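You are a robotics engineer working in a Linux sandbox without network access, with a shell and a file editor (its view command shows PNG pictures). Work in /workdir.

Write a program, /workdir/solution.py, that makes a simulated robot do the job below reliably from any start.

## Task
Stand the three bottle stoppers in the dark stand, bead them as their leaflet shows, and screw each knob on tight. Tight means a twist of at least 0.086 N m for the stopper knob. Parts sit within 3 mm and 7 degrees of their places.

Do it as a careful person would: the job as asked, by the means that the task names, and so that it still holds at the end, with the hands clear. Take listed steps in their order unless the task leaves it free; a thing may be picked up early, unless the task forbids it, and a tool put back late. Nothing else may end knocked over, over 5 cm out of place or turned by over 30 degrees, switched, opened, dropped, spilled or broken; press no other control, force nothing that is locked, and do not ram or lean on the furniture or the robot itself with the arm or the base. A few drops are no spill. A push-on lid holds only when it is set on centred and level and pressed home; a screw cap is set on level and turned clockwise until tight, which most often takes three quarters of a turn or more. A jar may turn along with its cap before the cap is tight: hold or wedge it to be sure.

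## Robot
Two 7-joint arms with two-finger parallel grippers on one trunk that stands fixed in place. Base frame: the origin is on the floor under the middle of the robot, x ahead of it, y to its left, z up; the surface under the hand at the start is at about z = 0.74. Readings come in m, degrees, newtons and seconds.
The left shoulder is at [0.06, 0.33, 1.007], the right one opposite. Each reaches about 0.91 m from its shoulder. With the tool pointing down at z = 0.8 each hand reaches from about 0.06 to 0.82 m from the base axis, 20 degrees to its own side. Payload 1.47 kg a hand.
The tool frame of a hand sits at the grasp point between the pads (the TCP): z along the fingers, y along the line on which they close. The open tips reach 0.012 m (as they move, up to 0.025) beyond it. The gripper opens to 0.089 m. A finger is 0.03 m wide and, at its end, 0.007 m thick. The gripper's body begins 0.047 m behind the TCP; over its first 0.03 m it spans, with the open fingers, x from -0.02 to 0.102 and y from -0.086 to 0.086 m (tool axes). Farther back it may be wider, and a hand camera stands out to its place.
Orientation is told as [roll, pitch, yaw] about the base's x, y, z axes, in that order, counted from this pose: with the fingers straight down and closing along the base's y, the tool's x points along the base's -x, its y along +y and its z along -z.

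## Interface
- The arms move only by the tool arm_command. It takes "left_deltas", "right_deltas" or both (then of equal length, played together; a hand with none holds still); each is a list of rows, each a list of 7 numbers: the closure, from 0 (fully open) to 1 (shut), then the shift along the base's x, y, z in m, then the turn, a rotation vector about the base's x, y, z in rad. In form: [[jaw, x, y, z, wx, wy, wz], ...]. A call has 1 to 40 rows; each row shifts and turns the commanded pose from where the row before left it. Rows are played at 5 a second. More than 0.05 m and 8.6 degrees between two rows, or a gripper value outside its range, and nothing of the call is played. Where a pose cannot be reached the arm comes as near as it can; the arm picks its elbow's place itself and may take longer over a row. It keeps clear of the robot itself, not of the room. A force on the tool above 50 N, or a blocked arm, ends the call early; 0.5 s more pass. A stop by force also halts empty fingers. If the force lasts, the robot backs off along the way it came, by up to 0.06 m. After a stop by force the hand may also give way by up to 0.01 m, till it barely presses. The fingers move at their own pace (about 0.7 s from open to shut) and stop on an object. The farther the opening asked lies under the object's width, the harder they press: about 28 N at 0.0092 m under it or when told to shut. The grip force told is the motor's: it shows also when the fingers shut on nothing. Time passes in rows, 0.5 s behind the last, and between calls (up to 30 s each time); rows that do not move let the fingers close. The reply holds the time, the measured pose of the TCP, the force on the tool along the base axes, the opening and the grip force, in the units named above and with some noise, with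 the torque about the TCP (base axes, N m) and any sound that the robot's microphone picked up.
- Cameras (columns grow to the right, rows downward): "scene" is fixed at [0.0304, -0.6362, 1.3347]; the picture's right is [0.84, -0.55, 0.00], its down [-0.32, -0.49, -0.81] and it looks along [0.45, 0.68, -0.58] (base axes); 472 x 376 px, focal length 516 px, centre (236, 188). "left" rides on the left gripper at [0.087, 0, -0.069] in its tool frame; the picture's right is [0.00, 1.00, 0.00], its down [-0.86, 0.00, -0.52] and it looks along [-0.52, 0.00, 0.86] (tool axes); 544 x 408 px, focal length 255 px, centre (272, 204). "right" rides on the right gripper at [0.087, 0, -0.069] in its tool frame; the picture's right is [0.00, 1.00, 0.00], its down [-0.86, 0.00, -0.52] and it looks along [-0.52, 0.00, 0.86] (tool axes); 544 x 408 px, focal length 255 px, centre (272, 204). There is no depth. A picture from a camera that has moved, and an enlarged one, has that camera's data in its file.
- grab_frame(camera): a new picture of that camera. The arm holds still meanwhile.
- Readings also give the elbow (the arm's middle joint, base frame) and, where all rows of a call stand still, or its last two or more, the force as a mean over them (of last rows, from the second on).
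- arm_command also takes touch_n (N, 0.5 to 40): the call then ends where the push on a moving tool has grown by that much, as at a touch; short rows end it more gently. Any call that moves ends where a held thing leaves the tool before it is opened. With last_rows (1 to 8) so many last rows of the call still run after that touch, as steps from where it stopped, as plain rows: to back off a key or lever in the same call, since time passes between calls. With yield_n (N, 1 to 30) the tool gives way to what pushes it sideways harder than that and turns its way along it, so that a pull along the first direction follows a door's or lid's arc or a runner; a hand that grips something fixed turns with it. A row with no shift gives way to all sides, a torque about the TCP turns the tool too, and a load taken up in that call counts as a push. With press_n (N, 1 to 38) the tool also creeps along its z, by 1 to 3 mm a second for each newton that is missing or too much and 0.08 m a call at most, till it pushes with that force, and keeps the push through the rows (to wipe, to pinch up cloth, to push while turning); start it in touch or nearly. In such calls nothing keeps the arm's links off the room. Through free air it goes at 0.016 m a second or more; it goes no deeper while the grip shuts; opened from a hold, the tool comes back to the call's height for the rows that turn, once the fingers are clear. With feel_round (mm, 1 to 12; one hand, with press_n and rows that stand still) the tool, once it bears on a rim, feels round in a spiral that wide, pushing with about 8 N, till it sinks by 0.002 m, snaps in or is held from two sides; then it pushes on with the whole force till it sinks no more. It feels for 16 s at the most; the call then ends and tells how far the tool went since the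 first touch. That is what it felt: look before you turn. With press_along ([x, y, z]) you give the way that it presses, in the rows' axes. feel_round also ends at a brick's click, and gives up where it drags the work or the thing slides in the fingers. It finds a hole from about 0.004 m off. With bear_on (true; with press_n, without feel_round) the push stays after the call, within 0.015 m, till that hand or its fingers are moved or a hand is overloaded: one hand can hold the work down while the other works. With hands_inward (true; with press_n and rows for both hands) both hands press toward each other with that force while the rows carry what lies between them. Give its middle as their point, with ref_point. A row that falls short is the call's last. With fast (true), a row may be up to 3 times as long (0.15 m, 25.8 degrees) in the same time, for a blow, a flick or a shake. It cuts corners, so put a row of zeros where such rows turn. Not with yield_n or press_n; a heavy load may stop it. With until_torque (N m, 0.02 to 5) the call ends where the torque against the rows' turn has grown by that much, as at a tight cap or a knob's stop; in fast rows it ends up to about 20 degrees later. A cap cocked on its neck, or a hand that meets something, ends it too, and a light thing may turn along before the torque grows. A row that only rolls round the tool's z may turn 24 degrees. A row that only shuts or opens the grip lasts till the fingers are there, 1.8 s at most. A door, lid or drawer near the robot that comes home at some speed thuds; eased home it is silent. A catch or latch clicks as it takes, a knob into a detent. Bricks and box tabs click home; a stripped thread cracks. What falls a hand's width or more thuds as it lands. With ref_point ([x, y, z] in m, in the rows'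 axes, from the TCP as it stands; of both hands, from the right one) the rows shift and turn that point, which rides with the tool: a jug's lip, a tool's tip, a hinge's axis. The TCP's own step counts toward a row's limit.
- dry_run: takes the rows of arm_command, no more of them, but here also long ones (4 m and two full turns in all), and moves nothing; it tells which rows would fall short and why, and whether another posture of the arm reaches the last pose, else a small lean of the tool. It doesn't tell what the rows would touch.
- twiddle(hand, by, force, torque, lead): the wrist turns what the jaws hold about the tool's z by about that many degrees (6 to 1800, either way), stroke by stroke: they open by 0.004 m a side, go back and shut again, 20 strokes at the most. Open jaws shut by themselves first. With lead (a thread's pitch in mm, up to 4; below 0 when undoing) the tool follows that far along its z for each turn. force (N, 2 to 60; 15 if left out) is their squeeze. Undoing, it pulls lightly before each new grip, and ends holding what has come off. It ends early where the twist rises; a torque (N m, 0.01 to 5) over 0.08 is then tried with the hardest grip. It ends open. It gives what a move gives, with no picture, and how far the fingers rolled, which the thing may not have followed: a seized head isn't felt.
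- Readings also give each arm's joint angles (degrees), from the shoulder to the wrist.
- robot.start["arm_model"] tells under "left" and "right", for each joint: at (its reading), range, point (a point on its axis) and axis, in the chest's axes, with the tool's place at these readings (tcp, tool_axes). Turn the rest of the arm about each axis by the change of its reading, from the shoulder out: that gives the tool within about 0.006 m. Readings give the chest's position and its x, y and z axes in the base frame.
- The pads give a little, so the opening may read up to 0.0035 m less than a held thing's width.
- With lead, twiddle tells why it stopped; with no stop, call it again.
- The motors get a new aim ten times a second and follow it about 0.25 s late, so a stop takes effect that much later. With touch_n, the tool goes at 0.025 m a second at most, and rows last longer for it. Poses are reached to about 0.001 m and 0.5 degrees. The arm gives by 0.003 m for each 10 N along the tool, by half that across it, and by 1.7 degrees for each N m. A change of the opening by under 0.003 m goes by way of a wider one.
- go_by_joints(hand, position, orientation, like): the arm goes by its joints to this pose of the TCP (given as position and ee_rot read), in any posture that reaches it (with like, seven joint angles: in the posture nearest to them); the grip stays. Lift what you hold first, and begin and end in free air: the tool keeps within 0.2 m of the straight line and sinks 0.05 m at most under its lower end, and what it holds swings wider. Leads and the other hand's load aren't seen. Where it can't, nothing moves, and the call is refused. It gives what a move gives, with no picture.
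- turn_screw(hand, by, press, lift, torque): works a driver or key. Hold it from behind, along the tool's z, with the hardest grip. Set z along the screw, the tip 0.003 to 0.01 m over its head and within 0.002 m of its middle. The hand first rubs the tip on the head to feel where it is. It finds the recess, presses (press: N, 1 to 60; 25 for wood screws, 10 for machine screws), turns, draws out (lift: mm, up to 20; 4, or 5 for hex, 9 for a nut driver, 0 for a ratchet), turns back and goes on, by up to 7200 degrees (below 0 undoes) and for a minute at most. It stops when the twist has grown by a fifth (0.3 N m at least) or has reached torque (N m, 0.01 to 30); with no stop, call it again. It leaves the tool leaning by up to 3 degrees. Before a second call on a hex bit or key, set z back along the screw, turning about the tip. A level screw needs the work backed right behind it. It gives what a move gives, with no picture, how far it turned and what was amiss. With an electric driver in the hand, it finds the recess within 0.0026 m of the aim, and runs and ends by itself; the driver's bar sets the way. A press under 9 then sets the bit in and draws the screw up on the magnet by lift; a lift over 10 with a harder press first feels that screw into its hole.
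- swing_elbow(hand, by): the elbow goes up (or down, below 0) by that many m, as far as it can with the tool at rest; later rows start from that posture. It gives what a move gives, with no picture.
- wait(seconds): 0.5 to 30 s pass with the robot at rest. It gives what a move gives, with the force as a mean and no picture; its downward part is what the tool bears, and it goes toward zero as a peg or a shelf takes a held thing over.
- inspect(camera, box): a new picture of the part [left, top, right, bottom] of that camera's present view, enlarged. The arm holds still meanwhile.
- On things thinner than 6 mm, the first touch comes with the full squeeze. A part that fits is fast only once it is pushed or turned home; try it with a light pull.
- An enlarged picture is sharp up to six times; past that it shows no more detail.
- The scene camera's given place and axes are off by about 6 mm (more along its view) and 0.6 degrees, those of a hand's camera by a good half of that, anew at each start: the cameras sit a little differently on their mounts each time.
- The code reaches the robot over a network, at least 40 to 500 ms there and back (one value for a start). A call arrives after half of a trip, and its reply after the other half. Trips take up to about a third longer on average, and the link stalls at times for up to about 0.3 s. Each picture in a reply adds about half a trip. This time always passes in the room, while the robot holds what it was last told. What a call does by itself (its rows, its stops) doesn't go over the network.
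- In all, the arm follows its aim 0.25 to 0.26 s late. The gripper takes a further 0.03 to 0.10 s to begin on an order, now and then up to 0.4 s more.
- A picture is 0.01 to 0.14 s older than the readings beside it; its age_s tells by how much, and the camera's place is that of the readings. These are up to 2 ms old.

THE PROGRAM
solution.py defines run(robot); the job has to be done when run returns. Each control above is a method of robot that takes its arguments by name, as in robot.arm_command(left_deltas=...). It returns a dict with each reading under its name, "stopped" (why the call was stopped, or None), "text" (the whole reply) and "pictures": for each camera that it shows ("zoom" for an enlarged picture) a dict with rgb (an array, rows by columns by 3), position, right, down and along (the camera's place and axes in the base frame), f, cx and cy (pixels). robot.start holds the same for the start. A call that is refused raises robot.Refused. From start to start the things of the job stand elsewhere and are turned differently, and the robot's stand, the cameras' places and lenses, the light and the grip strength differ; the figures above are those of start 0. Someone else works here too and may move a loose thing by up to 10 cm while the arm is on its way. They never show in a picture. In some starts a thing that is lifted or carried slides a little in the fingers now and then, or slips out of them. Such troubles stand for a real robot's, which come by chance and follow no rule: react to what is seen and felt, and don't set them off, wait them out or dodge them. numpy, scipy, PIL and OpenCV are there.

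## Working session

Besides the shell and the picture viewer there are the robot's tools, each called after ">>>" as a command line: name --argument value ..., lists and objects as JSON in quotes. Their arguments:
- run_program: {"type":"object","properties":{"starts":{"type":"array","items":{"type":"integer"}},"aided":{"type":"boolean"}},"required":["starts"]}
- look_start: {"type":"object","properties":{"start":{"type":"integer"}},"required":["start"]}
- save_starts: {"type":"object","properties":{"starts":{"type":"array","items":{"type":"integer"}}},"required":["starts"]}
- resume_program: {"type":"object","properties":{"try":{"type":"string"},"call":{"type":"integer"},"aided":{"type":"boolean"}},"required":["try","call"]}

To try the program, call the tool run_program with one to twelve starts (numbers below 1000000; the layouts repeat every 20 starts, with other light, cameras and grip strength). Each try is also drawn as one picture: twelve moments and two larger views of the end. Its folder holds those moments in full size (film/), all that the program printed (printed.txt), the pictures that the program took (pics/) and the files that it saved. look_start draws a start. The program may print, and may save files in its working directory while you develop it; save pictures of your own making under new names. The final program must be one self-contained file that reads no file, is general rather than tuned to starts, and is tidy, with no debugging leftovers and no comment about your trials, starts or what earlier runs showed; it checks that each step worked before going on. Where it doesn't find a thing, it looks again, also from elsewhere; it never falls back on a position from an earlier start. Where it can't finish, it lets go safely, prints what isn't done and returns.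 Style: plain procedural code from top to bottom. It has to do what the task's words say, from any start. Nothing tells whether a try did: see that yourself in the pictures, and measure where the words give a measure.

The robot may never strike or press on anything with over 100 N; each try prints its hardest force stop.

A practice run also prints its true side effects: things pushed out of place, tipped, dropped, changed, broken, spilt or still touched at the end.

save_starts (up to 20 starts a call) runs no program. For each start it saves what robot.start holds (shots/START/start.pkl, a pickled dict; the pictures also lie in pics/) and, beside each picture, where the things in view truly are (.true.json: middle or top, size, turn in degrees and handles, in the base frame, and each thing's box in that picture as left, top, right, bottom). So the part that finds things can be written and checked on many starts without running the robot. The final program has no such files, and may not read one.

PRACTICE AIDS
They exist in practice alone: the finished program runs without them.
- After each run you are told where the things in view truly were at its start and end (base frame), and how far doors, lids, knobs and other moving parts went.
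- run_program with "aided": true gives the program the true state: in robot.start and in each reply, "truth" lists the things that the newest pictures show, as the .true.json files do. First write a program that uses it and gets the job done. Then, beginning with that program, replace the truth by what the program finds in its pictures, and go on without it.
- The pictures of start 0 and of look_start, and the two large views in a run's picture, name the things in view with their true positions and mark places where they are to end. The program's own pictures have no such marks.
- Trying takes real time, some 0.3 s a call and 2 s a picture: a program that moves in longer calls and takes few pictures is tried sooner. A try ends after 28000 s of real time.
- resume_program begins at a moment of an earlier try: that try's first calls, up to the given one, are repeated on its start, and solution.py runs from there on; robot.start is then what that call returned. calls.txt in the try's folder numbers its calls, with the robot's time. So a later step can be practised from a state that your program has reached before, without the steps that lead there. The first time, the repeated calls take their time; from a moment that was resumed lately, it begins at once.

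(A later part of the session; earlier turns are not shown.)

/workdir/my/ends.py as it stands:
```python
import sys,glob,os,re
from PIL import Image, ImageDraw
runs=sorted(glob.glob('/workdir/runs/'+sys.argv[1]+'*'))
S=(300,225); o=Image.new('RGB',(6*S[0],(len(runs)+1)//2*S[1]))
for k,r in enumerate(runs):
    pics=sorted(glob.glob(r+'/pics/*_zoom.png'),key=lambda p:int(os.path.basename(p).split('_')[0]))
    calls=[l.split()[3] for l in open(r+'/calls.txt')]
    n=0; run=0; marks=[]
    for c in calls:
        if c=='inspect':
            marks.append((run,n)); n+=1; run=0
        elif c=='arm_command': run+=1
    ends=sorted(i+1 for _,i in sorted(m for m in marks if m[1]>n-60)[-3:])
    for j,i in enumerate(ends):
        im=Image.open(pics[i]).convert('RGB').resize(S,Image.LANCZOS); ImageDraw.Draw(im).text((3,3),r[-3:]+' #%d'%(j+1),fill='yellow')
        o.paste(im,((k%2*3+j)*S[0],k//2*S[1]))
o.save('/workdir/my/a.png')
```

>>> run_program --starts '[220,221,222,223,224,225,226,227,228,229]'

```text
start 220: the program ran to its end; ended at 1683 s after 1056 calls; force stops 0; side effects: none; picture: runs/046_start220/film.png
truly, at the start (base frame, m): dark stopper stand middle [0.391, -0.024, 0.766], turned -98.0 degrees; bottle stopper middle [0.486, 0.039, 0.807], turned -94.0 degrees; gold disc bead middle [0.302, 0.132, 0.745], turned -10.0 degrees; blue ball bead middle [0.333, -0.27, 0.75], turned 160.0 degrees; gold disc bead middle [0.427, 0.276, 0.754], turned 28.0 degrees; white ball bead middle [0.442, -0.264, 0.747], turned -90.0 degrees; bottle stopper middle [0.482, -0.013, 0.807], turned -94.0 degrees; white ball bead middle [0.312, -0.085, 0.747], turned 117.0 degrees; orange ball bead middle [0.552, -0.178, 0.753], turned 108.0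 degrees; white ball bead middle [0.26, 0.085, 0.747], turned 79.0 degrees; bottle stopper middle [0.479, -0.065, 0.807], turned -94.0 degrees; green ring bead middle [0.297, -0.006, 0.746], turned -90.0 degrees; gold disc bead middle [0.3, 0.2, 0.745], turned -123.0 degrees; red barrel bead middle [0.422, -0.192, 0.76], turned 138.0 degrees; gold disc bead middle [0.24, 0.04, 0.745], turned 37.0 degrees; stopper knob middle [0.573, -0.064, 0.748], turned 5.0 degrees
truly, at the end (base frame, m): dark stopper stand middle [0.389, -0.025, 0.766], turned -97.0 degrees; bottle stopper middle [0.396, 0.032, 0.807], turned -97.0 degrees; gold disc bead middle [0.396, 0.031, 0.811], turned 15.0 degrees; gold disc bead middle [0.382, -0.083, 0.823], turned 37.0 degrees; white ball bead middle [0.388, -0.025, 0.813], turned -103.0 degrees; bottle stopper middle [0.389, -0.026, 0.807], turned -99.0 degrees; white ball bead middle [0.389, -0.025, 0.853], turned 118.0 degrees; orange ball bead middle [0.389, -0.025, 0.833], turned 73.0 degrees; white ball bead middle [0.396, 0.031, 0.853], turned 80.0 degrees; bottle stopper middle [0.382, -0.083, 0.807], turned -92.0 degrees; green ring bead middle [0.382, -0.083, 0.812], turned -113.0 degrees; gold disc bead middle [0.382, -0.083, 0.855], turned -120.0 degrees; red barrel bead middle [0.382, -0.083, 0.839], turned 112.0 degrees; gold disc bead middle [0.396, 0.032, 0.841], turned 76.0 degrees; stopper knob middle [0.396, 0.032, 0.868], turned 102.0 degrees; stopper knob middle [0.382, -0.083, 0.868], turned 137.0 degrees

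start 221: the program ran to its end; ended at 1486 s after 989 calls; force stops 0; side effects: none; picture: runs/046_start221/film.png
truly, at the start (base frame, m): dark stopper stand middle [0.405, -0.043, 0.766], turned -91.0 degrees; bottle stopper middle [0.495, -0.003, 0.807], turned -76.0 degrees; gold disc bead middle [0.631, 0.187, 0.745], turned -48.0 degrees; blue ball bead middle [0.316, -0.138, 0.75], turned -25.0 degrees; gold disc bead middle [0.271, 0.002, 0.745], turned 85.0 degrees; white ball bead middle [0.293, -0.321, 0.747], turned -125.0 degrees; bottle stopper middle [0.507, -0.053, 0.807], turned -76.0 degrees; white ball bead middle [0.502, 0.223, 0.747], turned 70.0 degrees; orange ball bead middle [0.533, -0.18, 0.753], turned -44.0 degrees; white ball bead middle [0.227, 0.062, 0.747], turned -133.0 degrees; bottle stopper middle [0.52, -0.103, 0.807], turned -76.0 degrees; green ring bead middle [0.429, -0.331, 0.746], turned -130.0 degrees; gold disc bead middle [0.314, -0.033, 0.745], turned -84.0 degrees; red barrel bead middle [0.401, -0.144, 0.751], turned 138.0 degrees; gold disc bead middle [0.521, -0.23, 0.745], turned -58.0 degrees; stopper knob middle [0.334, -0.321, 0.748], turned 37.0 degrees
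truly, at the end (base frame, m): dark stopper stand middle [0.404, -0.042, 0.766], turned -91.0 degrees; bottle stopper middle [0.405, 0.016, 0.807], turned -75.0 degrees; gold disc bead middle [0.402, -0.1, 0.855], turned -113.0 degrees; blue ball bead middle [0.406, 0.016, 0.826], turned -26.0 degrees; gold disc bead middle [0.406, 0.016, 0.841], turned 84.0 degrees; bottle stopper middle [0.404, -0.042, 0.807], turned -77.0 degrees; white ball bead middle [0.404, -0.042, 0.813], turned 75.0 degrees; orange ball bead middle [0.404, -0.042, 0.833], turned 7.0 degrees; bottle stopper middle [0.402, -0.1, 0.807], turned -71.0 degrees; green ring bead middle [0.402, -0.101, 0.812], turned -120.0 degrees; gold disc bead middle [0.402, -0.101, 0.823], turned -54.0 degrees; red barrel bead middle [0.402, -0.1, 0.839], turned -166.0 degrees; gold disc bead middle [0.405, 0.016, 0.811], turned -67.0 degrees; stopper knob middle [0.402, -0.1, 0.868], turned -133.0 degrees; red bead vial middle [0.38, 0.375, 0.763], turned -90.0 degrees; black elastic reel middle [0.32, 0.375, 0.755], turned -90.0 degrees

start 222: the program ran to its end; ended at 1603 s after 968 calls; force stops 0; side effects: none; picture: runs/046_start222/film.png
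truly, at the start (base frame, m): dark stopper stand middle [0.5, 0.049, 0.766], turned -92.0 degrees; bottle stopper middle [0.652, 0.122, 0.807], turned -88.0 degrees; gold disc bead middle [0.581, 0.33, 0.745], turned -61.0 degrees; blue ball bead middle [0.393, -0.169, 0.759], turned 152.0 degrees; gold disc bead middle [0.427, 0.01, 0.745], turned 37.0 degrees; white ball bead middle [0.326, 0.029, 0.747], turned 65.0 degrees; bottle stopper middle [0.654, 0.07, 0.807], turned -88.0 degrees; white ball bead middle [0.286, 0.027, 0.747], turned 148.0 degrees; orange ball bead middle [0.653, -0.067, 0.753], turned -97.0 degrees; white ball bead middle [0.45, 0.339, 0.747], turned -123.0 degrees; bottle stopper middle [0.656, 0.018, 0.807], turned -88.0 degrees; green ring bead middle [0.463, -0.185, 0.755], turned -21.0 degrees; gold disc bead middle [0.431, 0.209, 0.754], turned -101.0 degrees; red barrel bead middle [0.424, 0.134, 0.751], turned 166.0 degrees; gold disc bead middle [0.359, 0.081, 0.745], turned 84.0 degrees; stopper knob middle [0.401, 0.073, 0.748], turned -142.0 degrees
truly, at the end (base frame, m): dark stopper stand middle [0.5, 0.048, 0.766], turned -92.0 degrees; bottle stopper middle [0.502, 0.105, 0.807], turned -91.0 degrees; gold disc bead middle [0.498, -0.01, 0.823], turned -56.0 degrees; blue ball bead middle [0.502, 0.105, 0.826], turned 153.0 degrees; gold disc bead middle [0.498, -0.01, 0.855], turned 38.0 degrees; white ball bead middle [0.499, 0.048, 0.813], turned 64.0 degrees; bottle stopper middle [0.5, 0.047, 0.807], turned -89.0 degrees; white ball bead middle [0.503, 0.105, 0.853], turned 144.0 degrees; orange ball bead middle [0.499, 0.048, 0.833], turned -54.0 degrees; white ball bead middle [0.499, 0.048, 0.853], turned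 -126.0 degrees; bottle stopper middle [0.498, -0.01, 0.807], turned -88.0 degrees; green ring bead middle [0.498, -0.01, 0.812], turned -8.0 degrees; gold disc bead middle [0.503, 0.105, 0.841], turned -104.0 degrees; red barrel bead middle [0.498, -0.009, 0.839], turned 164.0 degrees; gold disc bead middle [0.502, 0.105, 0.811], turned 89.0 degrees; stopper knob middle [0.5, 0.047, 0.868], turned -110.0 degrees

start 223: the program ran to its end; ended at 1587 s after 1130 calls; force stops 0; side effects: none; picture: runs/046_start223/film.png
truly, at the start (base frame, m): dark stopper stand middle [0.414, 0.0, 0.766], turned -35.0 degrees; bottle stopper middle [0.605, 0.023, 0.807], turned -80.0 degrees; gold disc bead middle [0.507, 0.184, 0.754], turned -13.0 degrees; blue ball bead middle [0.612, 0.134, 0.75], turned -21.0 degrees; gold disc bead middle [0.543, 0.08, 0.745], turned 133.0 degrees; white ball bead middle [0.555, -0.182, 0.747], turned 67.0 degrees; bottle stopper middle [0.614, -0.028, 0.807], turned -80.0 degrees; white ball bead middle [0.654, 0.268, 0.747], turned -68.0 degrees; orange ball bead middle [0.34, -0.226, 0.762], turned 104.0 degrees; white ball bead middle [0.548, 0.018, 0.747], turned 97.0 degrees; bottle stopper middle [0.623, -0.08, 0.807], turned -80.0 degrees; green ring bead middle [0.339, -0.116, 0.751], turned -166.0 degrees; gold disc bead middle [0.398, 0.111, 0.745], turned -88.0 degrees; red barrel bead middle [0.394, -0.058, 0.75], turned 19.0 degrees; gold disc bead middle [0.415, -0.274, 0.745], turned 73.0 degrees; stopper knob middle [0.655, -0.168, 0.748], turned 64.0 degrees
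truly, at the end (base frame, m): dark stopper stand middle [0.414, -0.002, 0.766], turned -34.0 degrees; bottle stopper middle [0.366, 0.03, 0.807], turned -79.0 degrees; gold disc bead middle [0.463, -0.035, 0.855], turned -20.0 degrees; blue ball bead middle [0.366, 0.03, 0.826], turned -27.0 degrees; gold disc bead middle [0.463, -0.035, 0.823], turned -167.0 degrees; white ball bead middle [0.415, -0.002, 0.813], turned 60.0 degrees; bottle stopper middle [0.414, -0.002, 0.807], turned -80.0 degrees; white ball bead middle [0.415, -0.003, 0.853], turned -88.0 degrees; orange ball bead middle [0.415, -0.003, 0.833], turned 94.0 degrees; white ball bead middle [0.365, 0.03, 0.853], turned 86.0 degrees; bottle stopper middle [0.463, -0.035, 0.807], turned -84.0 degrees; green ring bead middle [0.463, -0.035, 0.812], turned -61.0 degrees; gold disc bead middle [0.366, 0.03, 0.811], turned -69.0 degrees; red barrel bead middle [0.463, -0.035, 0.839], turned 98.0 degrees; gold disc bead middle [0.366, 0.03, 0.841], turned 75.0 degrees; stopper knob middle [0.366, 0.03, 0.868], turned -94.0 degrees

start 224: the program ran to its end; ended at 1501 s after 992 calls; force stops 0; side effects: none; picture: runs/046_start224/film.png
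truly, at the start (base frame, m): dark stopper stand middle [0.38, 0.034, 0.766], turned 91.0 degrees; bottle stopper middle [0.495, 0.115, 0.807], turned -87.0 degrees; gold disc bead middle [0.416, 0.218, 0.754], turned -172.0 degrees; blue ball bead middle [0.525, -0.094, 0.75], turned -122.0 degrees; gold disc bead middle [0.256, 0.246, 0.745], turned 83.0 degrees; white ball bead middle [0.467, -0.123, 0.756], turned -48.0 degrees; bottle stopper middle [0.497, 0.063, 0.807], turned -87.0 degrees; white ball bead middle [0.221, -0.105, 0.747], turned 175.0 degrees; orange ball bead middle [0.568, -0.211, 0.753], turned -84.0 degrees; white ball bead middle [0.436, 0.182, 0.756], turned 56.0 degrees; bottle stopper middle [0.5, 0.011, 0.807], turned -87.0 degrees; green ring bead middle [0.308, 0.027, 0.746], turned 43.0 degrees; gold disc bead middle [0.257, 0.032, 0.745], turned 158.0 degrees; red barrel bead middle [0.235, -0.064, 0.751], turned 56.0 degrees; gold disc bead middle [0.413, -0.103, 0.754], turned 97.0 degrees; stopper knob middle [0.293, -0.022, 0.748], turned 153.0 degrees
truly, at the end (base frame, m): dark stopper stand middle [0.378, 0.034, 0.766], turned 92.0 degrees; bottle stopper middle [0.377, 0.092, 0.807], turned -87.0 degrees; gold disc bead middle [0.378, 0.092, 0.841], turned -174.0 degrees; blue ball bead middle [0.378, 0.092, 0.826], turned -127.0 degrees; gold disc bead middle [0.38, -0.024, 0.855], turned 87.0 degrees; white ball bead middle [0.379, 0.034, 0.853], turned -51.0 degrees; bottle stopper middle [0.378, 0.034, 0.807], turned -85.0 degrees; white ball bead middle [0.379, 0.034, 0.813], turned -168.0 degrees; orange ball bead middle [0.379, 0.034, 0.833], turned -44.0 degrees; white ball bead middle [0.378, 0.092,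 0.853], turned 92.0 degrees; bottle stopper middle [0.38, -0.024, 0.807], turned -83.0 degrees; green ring bead middle [0.38, -0.024, 0.812], turned 48.0 degrees; gold disc bead middle [0.38, -0.024, 0.823], turned 172.0 degrees; red barrel bead middle [0.38, -0.024, 0.839], turned 57.0 degrees; gold disc bead middle [0.378, 0.092, 0.811], turned 107.0 degrees; stopper knob middle [0.378, 0.034, 0.868], turned -90.0 degrees

start 225: the program ran to its end; ended at 1889 s after 1133 calls; force stops 0; side effects: none; picture: runs/046_start225/film.png
truly, at the start (base frame, m): dark stopper stand middle [0.459, -0.057, 0.766], turned -93.0 degrees; bottle stopper middle [0.553, -0.018, 0.807], turned -69.0 degrees; gold disc bead middle [0.315, 0.024, 0.745], turned -62.0 degrees; blue ball bead middle [0.577, -0.215, 0.75], turned -142.0 degrees; gold disc bead middle [0.35, 0.163, 0.754], turned -73.0 degrees; white ball bead middle [0.277, -0.332, 0.747], turned 134.0 degrees; bottle stopper middle [0.572, -0.066, 0.807], turned -69.0 degrees; white ball bead middle [0.635, 0.055, 0.747], turned -179.0 degrees; orange ball bead middle [0.362, -0.016, 0.753], turned -130.0 degrees; white ball bead middle [0.5, 0.231, 0.747], turned -25.0 degrees; bottle stopper middle [0.591, -0.115, 0.807], turned -69.0 degrees; green ring bead middle [0.431, -0.267, 0.755], turned 11.0 degrees; gold disc bead middle [0.358, -0.116, 0.745], turned -134.0 degrees; red barrel bead middle [0.277, -0.214, 0.751], turned -43.0 degrees; gold disc bead middle [0.26, -0.147, 0.745], turned 176.0 degrees; stopper knob middle [0.332, -0.304, 0.748], turned 52.0 degrees
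truly, at the end (base frame, m): dark stopper stand middle [0.457, -0.057, 0.766], turned -93.0 degrees; bottle stopper middle [0.46, 0.0, 0.807], turned -73.0 degrees; gold disc bead middle [0.454, -0.115, 0.823], turned -21.0 degrees; gold disc bead middle [0.46, 0.0, 0.841], turned -69.0 degrees; white ball bead middle [0.457, -0.059, 0.813], turned 138.0 degrees; bottle stopper middle [0.457, -0.058, 0.807], turned -70.0 degrees; white ball bead middle [0.46, 0.0, 0.853], turned 180.0 degrees; orange ball bead middle [0.457, -0.058, 0.833], turned -110.0 degrees; white ball bead middle [0.457, -0.058, 0.853], turned -24.0 degrees; bottle stopper middle [0.454, -0.115, 0.807], turned -71.0 degrees; green ring bead middle [0.454, -0.115, 0.812], turned 8.0 degrees; red barrel bead middle [0.454, -0.116, 0.839], turned -43.0 degrees; gold disc bead middle [0.454, -0.115, 0.855], turned 158.0 degrees; stopper knob middle [0.454, -0.115, 0.868], turned 142.0 degrees; black elastic reel middle [0.37, 0.375, 0.755], turned -90.0 degrees; yellow cloth middle [0.348, -0.503, 0.756]
gold bead on stopper 3: the gold is not where it should be
knob on stopper 3: the knob is not where it should be

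start 226: the program ran to its end; ended at 1773 s after 1036 calls; force stops 0; side effects: none; picture: runs/046_start226/film.png
truly, at the start (base frame, m): dark stopper stand middle [0.322, -0.019, 0.766], turned 0.0 degrees; bottle stopper middle [0.467, 0.015, 0.807], turned -82.0 degrees; gold disc bead middle [0.54, 0.126, 0.745], turned 82.0 degrees; blue ball bead middle [0.581, -0.191, 0.75], turned 127.0 degrees; gold disc bead middle [0.398, -0.133, 0.745], turned 57.0 degrees; white ball bead middle [0.365, -0.32, 0.747], turned -144.0 degrees; bottle stopper middle [0.475, -0.037, 0.807], turned -82.0 degrees; white ball bead middle [0.343, 0.065, 0.756], turned -75.0 degrees; orange ball bead middle [0.318, -0.088, 0.753], turned 81.0 degrees; white ball bead middle [0.376, -0.078, 0.747], turned 178.0 degrees; bottle stopper middle [0.482, -0.088, 0.807], turned -82.0 degrees; green ring bead middle [0.559, -0.141, 0.746], turned 135.0 degrees; gold disc bead middle [0.329, 0.12, 0.754], turned 15.0 degrees; red barrel bead middle [0.502, -0.317, 0.751], turned 132.0 degrees; gold disc bead middle [0.223, -0.107, 0.745], turned -112.0 degrees; stopper knob middle [0.306, -0.252, 0.757], turned -177.0 degrees
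truly, at the end (base frame, m): dark stopper stand middle [0.322, -0.019, 0.766], turned 0.0 degrees; bottle stopper middle [0.379, -0.018, 0.807], turned -79.0 degrees; gold disc bead middle [0.38, -0.018, 0.811], turned 66.0 degrees; blue ball bead middle [0.379, -0.019, 0.826], turned 116.0 degrees; gold disc bead middle [0.263, -0.018, 0.823], turned -49.0 degrees; white ball bead middle [0.322, -0.019, 0.813], turned 149.0 degrees; bottle stopper middle [0.322, -0.018, 0.807], turned -83.0 degrees; white ball bead middle [0.379, -0.018, 0.853], turned -54.0 degrees; orange ball bead middle [0.322, -0.018, 0.833], turned 67.0 degrees; white ball bead middle [0.322, -0.018, 0.853], turned 173.0 degrees; bottle stopper middle [0.264, -0.019, 0.807], turned -77.0 degrees; green ring bead middle [0.263, -0.018, 0.812], turned 131.0 degrees; gold disc bead middle [0.379, -0.018, 0.841], turned -28.0 degrees; red barrel bead middle [0.263, -0.018, 0.839], turned 144.0 degrees; gold disc bead middle [0.264, -0.019, 0.855], turned -61.0 degrees; stopper knob middle [0.379, -0.018, 0.868], turned -63.0 degrees
gold bead on stopper 3: the gold is not where it should be

start 227: the program ran to its end; ended at 1571 s after 968 calls; force stops 0; side effects: none; picture: runs/046_start227/film.png
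truly, at the start (base frame, m): dark stopper stand middle [0.372, 0.016, 0.766], turned 3.0 degrees; bottle stopper middle [0.592, 0.071, 0.807], turned -89.0 degrees; gold disc bead middle [0.468, 0.167, 0.754], turned -88.0 degrees; blue ball bead middle [0.275, -0.162, 0.75], turned 65.0 degrees; gold disc bead middle [0.296, 0.219, 0.745], turned 130.0 degrees; white ball bead middle [0.374, -0.149, 0.756], turned -107.0 degrees; bottle stopper middle [0.593, 0.019, 0.807], turned -89.0 degrees; white ball bead middle [0.405, 0.134, 0.756], turned -168.0 degrees; orange ball bead middle [0.377, -0.073, 0.753], turned -143.0 degrees; white ball bead middle [0.278, 0.179, 0.747], turned 49.0 degrees; bottle stopper middle [0.594, -0.033, 0.807], turned -89.0 degrees; green ring bead middle [0.534, -0.087, 0.746], turned 31.0 degrees; gold disc bead middle [0.602, 0.173, 0.745], turned 51.0 degrees; red barrel bead middle [0.414, -0.261, 0.751], turned 91.0 degrees; gold disc bead middle [0.527, -0.272, 0.745], turned 29.0 degrees; stopper knob middle [0.589, -0.161, 0.748], turned -168.0 degrees
truly, at the end (base frame, m): dark stopper stand middle [0.37, 0.016, 0.766], turned 3.0 degrees; bottle stopper middle [0.428, 0.019, 0.807], turned -87.0 degrees; gold disc bead middle [0.312, 0.013, 0.855], turned -88.0 degrees; blue ball bead middle [0.429, 0.019, 0.826], turned 69.0 degrees; bottle stopper middle [0.37, 0.015, 0.807], turned -88.0 degrees; white ball bead middle [0.37, 0.016, 0.853], turned -167.0 degrees; orange ball bead middle [0.37, 0.016, 0.833], turned -117.0 degrees; bottle stopper middle [0.312, 0.013, 0.807], turned -88.0 degrees; green ring bead middle [0.312, 0.013, 0.812], turned 27.0 degrees; gold disc bead middle [0.312, 0.013, 0.823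], turned 80.0 degrees; red barrel bead middle [0.312, 0.013, 0.839], turned 49.0 degrees; stopper knob middle [0.37, 0.015, 0.868], turned 40.0 degrees; stopper knob middle [0.428, 0.019, 0.868], turned -6.0 degrees; stopper knob middle [0.312, 0.013, 0.868], turned 118.0 degrees; yellow cloth middle [0.348, -0.453, 0.756]; pink bead vial middle [0.37, 0.365, 0.763], turned -90.0 degrees

start 228: the program ran to its end; ended at 1158 s after 750 calls; force stops 0; side effects: none; picture: runs/046_start228/film.png
truly, at the start (base frame, m): dark stopper stand middle [0.45, 0.059, 0.766], turned -91.0 degrees; bottle stopper middle [0.55, 0.114, 0.807], turned -73.0 degrees; gold disc bead middle [0.26, 0.245, 0.745], turned 96.0 degrees; blue ball bead middle [0.508, -0.203, 0.75], turned -163.0 degrees; gold disc bead middle [0.635, 0.238, 0.745], turned -137.0 degrees; white ball bead middle [0.33, 0.027, 0.747], turned 39.0 degrees; bottle stopper middle [0.566, 0.064, 0.807], turned -73.0 degrees; white ball bead middle [0.283, 0.041, 0.747], turned -72.0 degrees; orange ball bead middle [0.434, -0.203, 0.753], turned -68.0 degrees; white ball bead middle [0.259, 0.208, 0.747], turned -73.0 degrees; bottle stopper middle [0.581, 0.015, 0.807], turned -73.0 degrees; green ring bead middle [0.307, -0.099, 0.746], turned 70.0 degrees; gold disc bead middle [0.358, 0.349, 0.745], turned -129.0 degrees; red barrel bead middle [0.368, 0.104, 0.751], turned 102.0 degrees; gold disc bead middle [0.658, -0.078, 0.745], turned 16.0 degrees; stopper knob middle [0.602, -0.097, 0.749], turned -82.0 degrees
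truly, at the end (base frame, m): dark stopper stand middle [0.449, 0.058, 0.766], turned -91.0 degrees; bottle stopper middle [0.451, 0.116, 0.807], turned -75.0 degrees; blue ball bead middle [0.451, 0.116, 0.826], turned -164.0 degrees; gold disc bead middle [0.49, 0.153, 0.745], turned 129.0 degrees; white ball bead middle [0.45, 0.058, 0.813], turned 49.0 degrees; bottle stopper middle [0.449, 0.058, 0.807], turned -74.0 degrees; white ball bead middle [0.45, 0.058, 0.853], turned -71.0 degrees; orange ball bead middle [0.449, 0.058, 0.833], turned -68.0 degrees; white ball bead middle [0.451, 0.116, 0.853], turned -90.0 degrees; bottle stopper middle [0.448, 0.0, 0.807], turned -75.0 degrees; green ring bead middle [0.448, -0.001, 0.812], turned 73.0 degrees; gold disc bead middle [0.451, 0.116, 0.811], turned -119.0 degrees; red barrel bead middle [0.448, 0.0, 0.839], turned 84.0 degrees; gold disc bead middle [0.448, 0.0, 0.823], turned 37.0 degrees; stopper knob middle [0.602, -0.097, 0.749], turned -82.0 degrees; stopper knob middle [0.555, 0.316, 0.748], turned 130.0 degrees
gold bead on stopper 3: it slipped out of the fingers
gold bead on stopper 3: no clear pose is in reach
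gold bead on stopper 3: no clear pose is in reach
gold bead on stopper 3: no clear pose is in reach
gold bead on stopper 3: no clear pose is in reach
gold bead on stopper 3: no clear pose is in reach
Not done: gold bead on stopper 3, knob on stopper 1, knob on stopper 2, knob on stopper 3

start 229: the program ran to its end; ended at 1596 s after 1067 calls; force stops 0; side effects: none; picture: runs/046_start229/film.png
truly, at the start (base frame, m): dark stopper stand middle [0.497, 0.035, 0.766], turned -102.0 degrees; bottle stopper middle [0.601, 0.161, 0.807], turned -93.0 degrees; gold disc bead middle [0.389, -0.038, 0.745], turned 117.0 degrees; blue ball bead middle [0.301, -0.18, 0.751], turned 145.0 degrees; gold disc bead middle [0.338, 0.168, 0.754], turned 103.0 degrees; white ball bead middle [0.345, -0.211, 0.747], turned 175.0 degrees; bottle stopper middle [0.599, 0.109, 0.807], turned -93.0 degrees; white ball bead middle [0.413, 0.384, 0.747], turned 7.0 degrees; orange ball bead middle [0.267, -0.173, 0.753], turned -175.0 degrees; white ball bead middle [0.377, 0.313, 0.747], turned -109.0 degrees; bottle stopper middle [0.596, 0.058, 0.807], turned -93.0 degrees; green ring bead middle [0.261, -0.057, 0.746], turned -41.0 degrees; gold disc bead middle [0.59, 0.222, 0.745], turned -27.0 degrees; red barrel bead middle [0.35, -0.082, 0.76], turned 73.0 degrees; gold disc bead middle [0.589, -0.088, 0.745], turned -150.0 degrees; stopper knob middle [0.459, -0.225, 0.748], turned -125.0 degrees
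truly, at the end (base frame, m): dark stopper stand middle [0.494, 0.034, 0.766], turned -102.0 degrees; bottle stopper middle [0.506, 0.091, 0.807], turned -94.0 degrees; blue ball bead middle [0.507, 0.091, 0.826], turned 39.0 degrees; gold disc bead middle [0.482, -0.023, 0.855], turned 68.0 degrees; bottle stopper middle [0.494, 0.034, 0.807], turned -97.0 degrees; white ball bead middle [0.506, 0.091, 0.853], turned 8.0 degrees; orange ball bead middle [0.494, 0.035, 0.833], turned -161.0 degrees; white ball bead middle [0.495, 0.034, 0.813], turned -111.0 degrees; bottle stopper middle [0.482, -0.023, 0.807], turned -91.0 degrees; green ring bead middle [0.482, -0.023, 0.812], turned -37.0 degrees; gold disc bead middle [0.506, 0.091, 0.841], turned -71.0 degrees; red barrel bead middle [0.482, -0.023, 0.839], turned 118.0 degrees; gold disc bead middle [0.482, -0.023, 0.823], turned -96.0 degrees; stopper knob middle [0.494, 0.034, 0.868], turned 28.0 degrees; stopper knob middle [0.506, 0.091, 0.868], turned -175.0 degrees; stopper knob middle [0.482, -0.023, 0.868], turned 112.0 degrees
```

```bash
cd /workdir; diff solution.py my/final_b.py && echo same; wc -l solution.py; ls runs | tail -15; cat runs/046_start228/printed.txt; ls runs/046_start228; ls runs/046_start228/pics | tail -40
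```

```text
same
1667 solution.py
043_start169
044_start162
044_start164
044_start168
045_start162
046_start220
046_start221
046_start222
046_start223
046_start224
046_start225
046_start226
046_start227
046_start228
046_start229
gold bead on stopper 3: it slipped out of the fingers
gold bead on stopper 3: no clear pose is in reach
gold bead on stopper 3: no clear pose is in reach
gold bead on stopper 3: no clear pose is in reach
gold bead on stopper 3: no clear pose is in reach
gold bead on stopper 3: no clear pose is in reach
Not done: gold bead on stopper 3, knob on stopper 1, knob on stopper 2, knob on stopper 3
calls.txt
film
film.png
pics
printed.txt
solution.py
744_zoom.json
744_zoom.png
746_zoom.json
746_zoom.png
751_zoom.json
751_zoom.png
754_zoom.json
754_zoom.png
757_zoom.json
757_zoom.png
760_zoom.json
760_zoom.png
763_zoom.json
763_zoom.png
770_zoom.json
770_zoom.png
772_zoom.json
772_zoom.png
774_zoom.json
774_zoom.png
776_zoom.json
776_zoom.png
780_zoom.json
780_zoom.png
782_zoom.json
782_zoom.png
784_zoom.json
784_zoom.png
786_zoom.json
786_zoom.png
791_zoom.json
791_zoom.png
794_zoom.json
794_zoom.png
797_zoom.json
797_zoom.png
800_zoom.json
800_zoom.png
803_zoom.json
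803_zoom.png
```

```bash
cd /workdir; python my/ends.py 046; ls -la src my | head -100; cat mk.sh
```

```text
my:
total 35332
drwxr-xr-x  2 agent agent     4096 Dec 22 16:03 .
drwxr-xr-x 11 agent agent     4096 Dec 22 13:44 ..
-rw-r--r--  1 agent agent  2458883 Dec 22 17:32 a.png
-rw-r--r--  1 agent agent  1091339 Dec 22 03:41 a163.png
-rw-r--r--  1 agent agent   486142 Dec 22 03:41 a164.png
-rw-r--r--  1 agent agent   427064 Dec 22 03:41 a165.png
-rw-r--r--  1 agent agent   390156 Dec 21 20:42 b.png
-rw-r--r--  1 agent agent     1572 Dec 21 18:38 c1.py
-rw-r--r--  1 agent agent     1488 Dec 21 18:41 c2.py
-rw-r--r--  1 agent agent      294 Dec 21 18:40 c3.py
-rw-r--r--  1 agent agent     1173 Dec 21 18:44 c4.py
-rw-r--r--  1 agent agent      395 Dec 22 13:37 cal_036_start214.pkl
-rw-r--r--  1 agent agent 12169525 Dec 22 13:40 cases.pkl
-rw-r--r--  1 agent agent      916 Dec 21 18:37 d.py
-rw-r--r--  1 agent agent     5654 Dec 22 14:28 dev.py
-rw-r--r--  1 agent agent     1233 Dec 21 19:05 e.py
-rw-r--r--  1 agent agent      988 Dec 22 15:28 e1.py
-rw-r--r--  1 agent agent      283 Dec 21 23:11 ed.py
-rw-r--r--  1 agent agent      832 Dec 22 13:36 ends.py
-rw-r--r--  1 agent agent     1207 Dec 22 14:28 f.py
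-rw-r--r--  1 agent agent     2293 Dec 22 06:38 fallen.pkl
-rw-r--r--  1 agent agent    79462 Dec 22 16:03 final_b.py
-rw-r--r--  1 agent agent      945 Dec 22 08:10 fk.py
-rw-r--r--  1 agent agent     1259 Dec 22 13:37 g.py
-rw-r--r--  1 agent agent      956 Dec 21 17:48 h.py
-rw-r--r--  1 agent agent      346 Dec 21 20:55 h2.py
-rw-r--r--  1 agent agent     2766 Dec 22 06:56 inj1.py
-rw-r--r--  1 agent agent      734 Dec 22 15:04 inj2.py
-rw-r--r--  1 agent agent     1404 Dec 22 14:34 inj3.py
-rw-r--r--  1 agent agent     1878 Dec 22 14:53 inj4.py
-rw-r--r--  1 agent agent     1053 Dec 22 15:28 inj5.py
-rw-r--r--  1 agent agent      141 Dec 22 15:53 inj6.py
-rw-r--r--  1 agent agent      409 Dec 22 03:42 k10.py
-rw-r--r--  1 agent agent      466 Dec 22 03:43 k11.py
-rw-r--r--  1 agent agent     1208 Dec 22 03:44 k12.py
-rw-r--r--  1 agent agent     1190 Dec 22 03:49 k13.py
-rw-r--r--  1 agent agent     1326 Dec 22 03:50 k14.py
-rw-r--r--  1 agent agent      655 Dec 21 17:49 k2.py
-rw-r--r--  1 agent agent      738 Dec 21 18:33 k3.py
-rw-r--r--  1 agent agent     1183 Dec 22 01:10 k5.py
-rw-r--r--  1 agent agent      502 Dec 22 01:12 k6.py
-rw-r--r--  1 agent agent     1138 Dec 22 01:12 k7.py
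-rw-r--r--  1 agent agent      458 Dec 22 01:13 k8.py
-rw-r--r--  1 agent agent      655 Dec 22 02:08 k9.py
-rw-r--r--  1 agent agent     1711 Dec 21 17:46 kin.py
-rw-r--r--  1 agent agent      981 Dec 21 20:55 lay.py
-rw-r--r--  1 agent agent     2266 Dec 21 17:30 lib0.py
-rw-r--r--  1 agent agent      492 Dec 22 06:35 m1.py
-rw-r--r--  1 agent agent  2928407 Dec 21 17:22 m_left_0.png
-rw-r--r--  1 agent agent  2882721 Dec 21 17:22 m_left_1.png
-rw-r--r--  1 agent agent   639371 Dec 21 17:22 m_left_2.png
-rw-r--r--  1 agent agent  2884082 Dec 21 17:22 m_right_0.png
-rw-r--r--  1 agent agent  2870348 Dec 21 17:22 m_right_1.png
-rw-r--r--  1 agent agent   631236 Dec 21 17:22 m_right_2.png
-rw-r--r--  1 agent agent  2566519 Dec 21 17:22 m_scene_0.png
-rw-r--r--  1 agent agent  2599267 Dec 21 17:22 m_scene_1.png
-rw-r--r--  1 agent agent   581273 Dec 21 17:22 m_scene_2.png
-rw-r--r--  1 agent agent      413 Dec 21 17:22 mont.py
-rw-r--r--  1 agent agent      272 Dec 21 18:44 mount20.npy
-rw-r--r--  1 agent agent      272 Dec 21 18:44 mount21.npy
-rw-r--r--  1 agent agent      272 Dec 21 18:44 mount23.npy
-rw-r--r--  1 agent agent      272 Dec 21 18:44 mount42.npy
-rw-r--r--  1 agent agent      272 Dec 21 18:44 mount43.npy
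-rw-r--r--  1 agent agent      272 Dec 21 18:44 mount47.npy
-rw-r--r--  1 agent agent      272 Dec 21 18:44 mount48.npy
-rw-r--r--  1 agent agent      272 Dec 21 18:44 mount49.npy
-rw-r--r--  1 agent agent      272 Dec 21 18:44 mount57.npy
-rw-r--r--  1 agent agent      529 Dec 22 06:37 n1.py
-rw-r--r--  1 agent agent     1241 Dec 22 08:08 n10.py
-rw-r--r--  1 agent agent     1240 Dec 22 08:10 n11.py
-rw-r--r--  1 agent agent     1071 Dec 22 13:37 n12.py
-rw-r--r--  1 agent agent     1399 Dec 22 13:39 n13.py
-rw-r--r--  1 agent agent     1668 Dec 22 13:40 n14.py
-rw-r--r--  1 agent agent     1611 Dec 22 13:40 n15.py
-rw-r--r--  1 agent agent     1884 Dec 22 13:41 n16.py
-rw-r--r--  1 agent agent     3275 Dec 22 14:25 n17.py
-rw-r--r--  1 agent agent     1245 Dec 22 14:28 n18.py
-rw-r--r--  1 agent agent      827 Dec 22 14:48 n19.py
-rw-r--r--  1 agent agent     1269 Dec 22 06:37 n2.py
-rw-r--r--  1 agent agent     1477 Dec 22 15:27 n20.py
-rw-r--r--  1 agent agent     1535 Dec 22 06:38 n3.py
-rw-r--r--  1 agent agent     1528 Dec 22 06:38 n4.py
-rw-r--r--  1 agent agent     1925 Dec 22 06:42 n5.py
-rw-r--r--  1 agent agent     1739 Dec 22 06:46 n6.py
-rw-r--r--  1 agent agent     1531 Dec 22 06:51 n7.py
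-rw-r--r--  1 agent agent      963 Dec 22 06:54 n8.py
-rw-r--r--  1 agent agent      249 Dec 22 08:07 n9.py
-rw-r--r--  1 agent agent      131 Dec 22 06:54 o1.txt
-rw-r--r--  1 agent agent      235 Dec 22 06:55 o2.txt
-rw-r--r--  1 agent agent     1676 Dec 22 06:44 o2_mid.txt
-rw-r--r--  1 agent agent     1966 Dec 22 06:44 o2_plain.txt
-rw-r--r--  1 agent agent     1453 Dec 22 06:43 o2_short.txt
-rw-r--r--  1 agent agent     2586 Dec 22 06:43 o2_whole.txt
-rw-r--r--  1 agent agent      925 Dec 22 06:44 o_mid.txt
-rw-r--r--  1 agent agent     1223 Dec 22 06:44 o_plain.txt
-rw-r--r--  1 agent agent      480 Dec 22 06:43 o_short.txt
-rw-r--r--  1 agent agent     2056 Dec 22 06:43 o_whole.txt
-rw-r--r--  1 agent agent     2076 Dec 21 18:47 p1.py
#!/bin/bash
# mk.sh [extra python line]: development build
cd /workdir; cat src/*.py my/dev.py > solution.py; [ -n "$1" ] && echo "$1" >> solution.py; python -m pyflakes solution.py 2>/dev/null | head; python -c "import solution"
```

View /workdir/my/a.png

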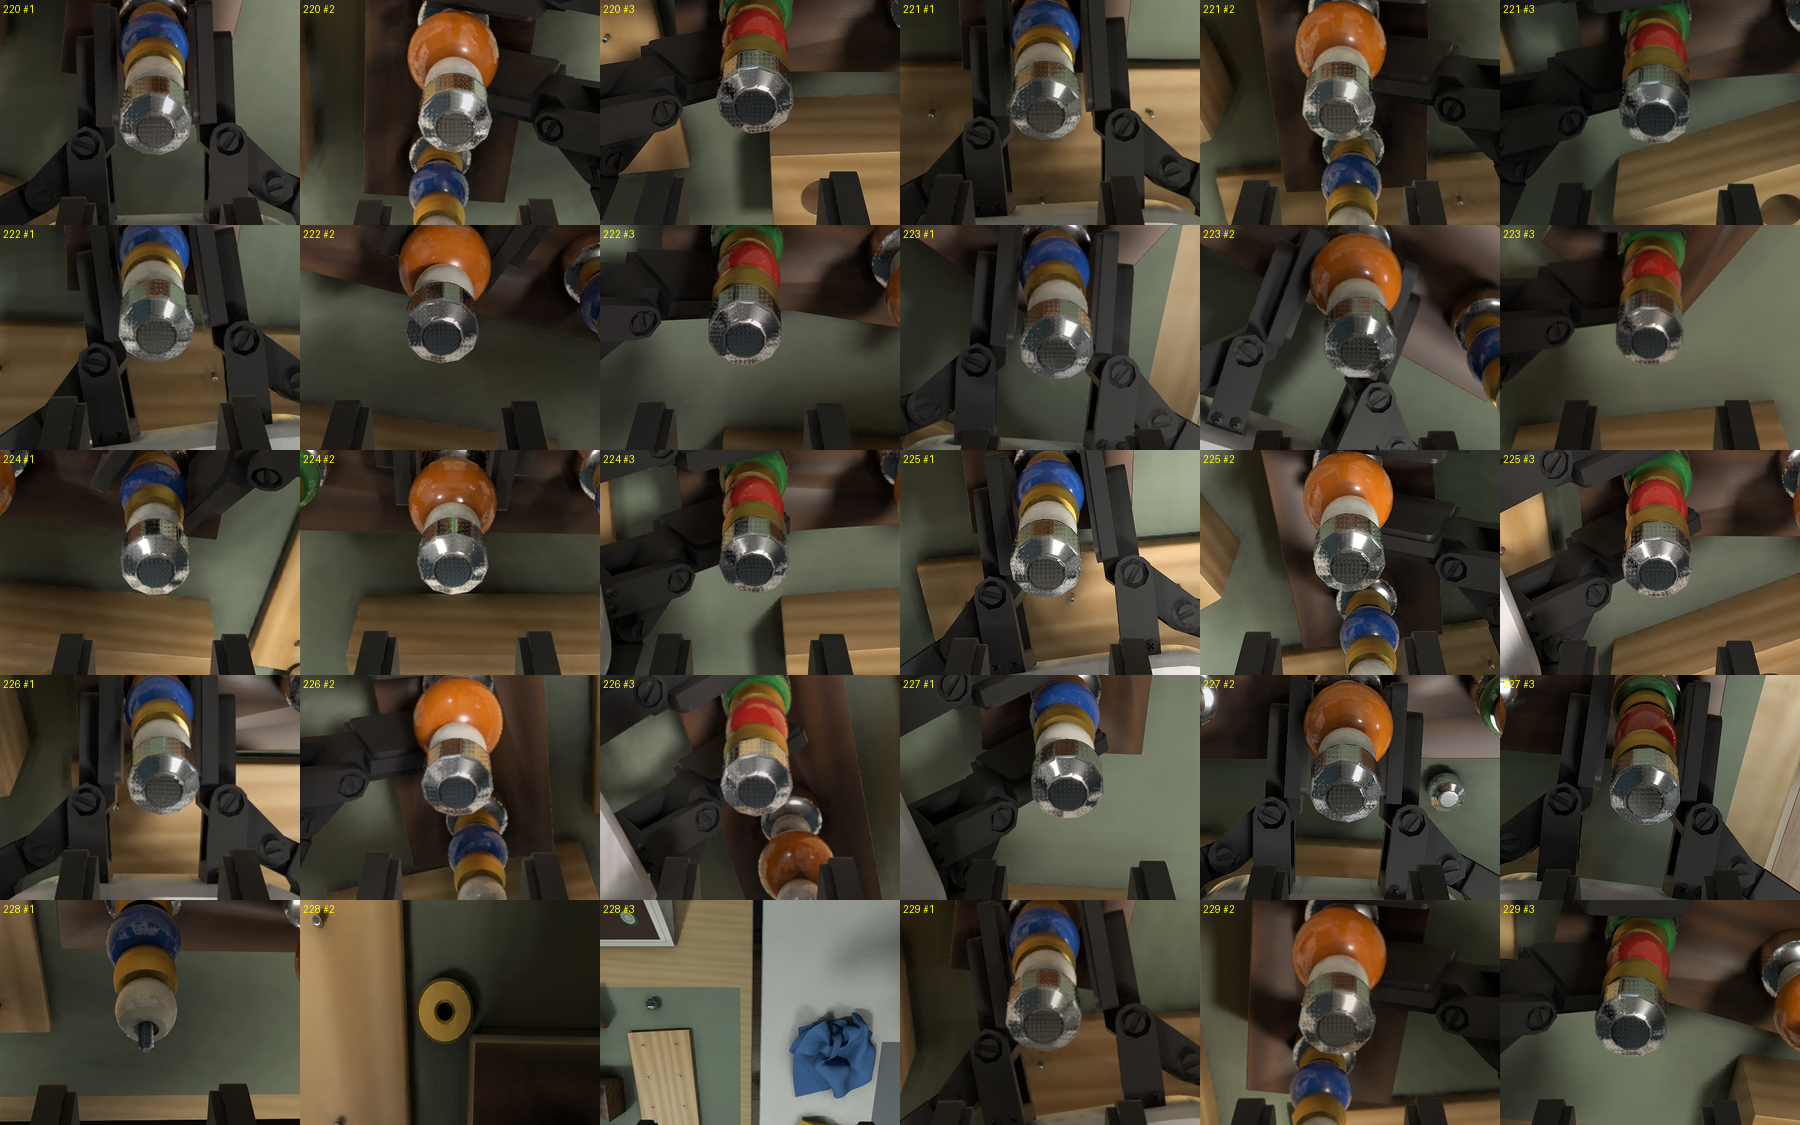

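View /workdir/runs/046_start228/film.png

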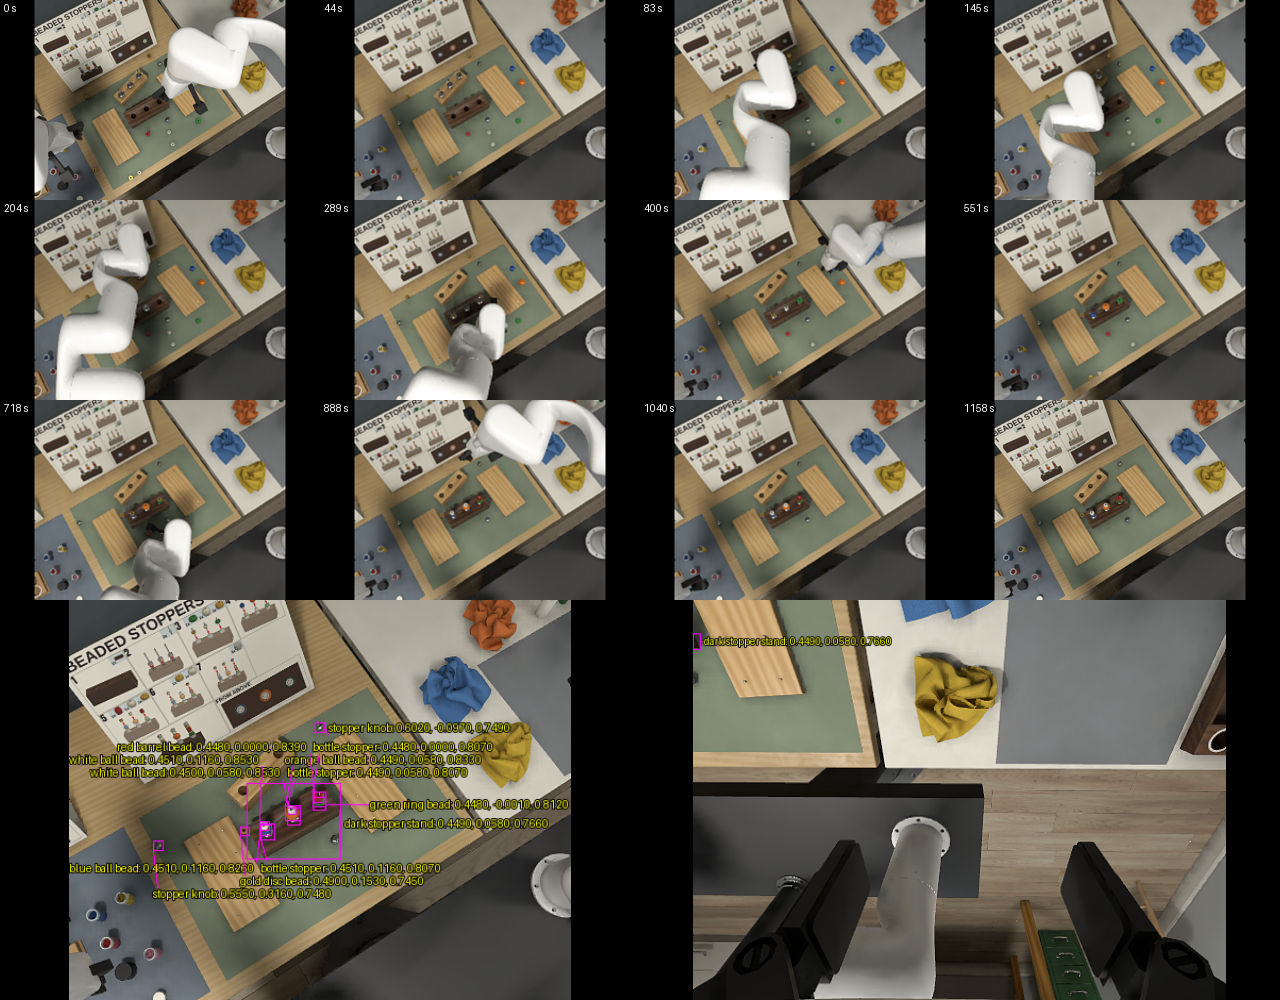

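```bash
cd /workdir; tail -90 runs/046_start228/calls.txt | cut -c1-200; for i in 220 221 222 223 224 225 226 227 229; do echo == $i; cat runs/046_start$i/printed.txt; done
```

```text
661 1010.1 s arm_command
662 1010.3 s inspect
663 1011.8 s dry_run
664 1014.0 s arm_command
665 1014.2 s inspect
666 1014.5 s dry_run
667 1016.6 s arm_command
668 1016.9 s inspect
669 1021.0 s arm_command
670 1021.3 s dry_run
671 1025.5 s arm_command
672 1026.8 s go_by_joints
673 1028.9 s arm_command
674 1029.2 s inspect
675 1031.6 s arm_command
676 1031.8 s inspect
677 1033.7 s arm_command
678 1033.9 s inspect
679 1036.5 s arm_command
680 1036.8 s inspect
681 1039.8 s arm_command
682 1041.0 s go_by_joints
683 1043.1 s arm_command
684 1043.3 s inspect
685 1045.5 s arm_command
686 1045.8 s inspect
687 1047.8 s arm_command
688 1048.0 s inspect
689 1050.8 s arm_command
690 1051.1 s inspect
691 1053.9 s arm_command
692 1055.2 s go_by_joints
693 1064.1 s dry_run
694 1068.2 s arm_command
695 1068.5 s inspect
696 1068.8 s dry_run
697 1071.7 s arm_command
698 1071.9 s inspect
699 1072.3 s dry_run
700 1077.7 s arm_command
701 1077.9 s inspect
702 1079.3 s dry_run
703 1081.4 s arm_command
704 1081.6 s inspect
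705 1082.0 s dry_run
706 1083.9 s arm_command
707 1084.2 s inspect
708 1088.0 s arm_command
709 1088.2 s dry_run
710 1092.4 s arm_command
711 1093.7 s go_by_joints
712 1095.6 s arm_command
713 1095.8 s inspect
714 1098.4 s arm_command
715 1098.6 s inspect
716 1100.5 s arm_command
717 1100.7 s inspect
718 1102.8 s arm_command
719 1103.0 s inspect
720 1105.8 s arm_command
721 1107.1 s go_by_joints
722 1109.0 s arm_command
723 1109.2 s inspect
724 1112.0 s arm_command
725 1112.2 s inspect
726 1114.2 s arm_command
727 1114.5 s inspect
728 1117.0 s arm_command
729 1117.3 s inspect
730 1119.9 s arm_command
731 1121.0 s go_by_joints
732 1128.9 s dry_run
733 1132.3 s arm_command
734 1132.5 s inspect
735 1132.8 s dry_run
736 1136.4 s arm_command
737 1136.6 s inspect
738 1137.0 s dry_run
739 1141.1 s arm_command
740 1141.4 s inspect
741 1142.9 s dry_run
742 1146.1 s arm_command
743 1146.3 s inspect
744 1146.7 s dry_run
745 1150.4 s arm_command
746 1150.6 s inspect
747 1154.1 s arm_command
748 1154.3 s dry_run
749 1157.3 s arm_command
750 1158.3 s go_by_joints
== 220
== 221
== 222
== 223
== 224
== 225
gold bead on stopper 3: the gold is not where it should be
knob on stopper 3: the knob is not where it should be
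== 226
gold bead on stopper 3: the gold is not where it should be
== 227
== 229
```

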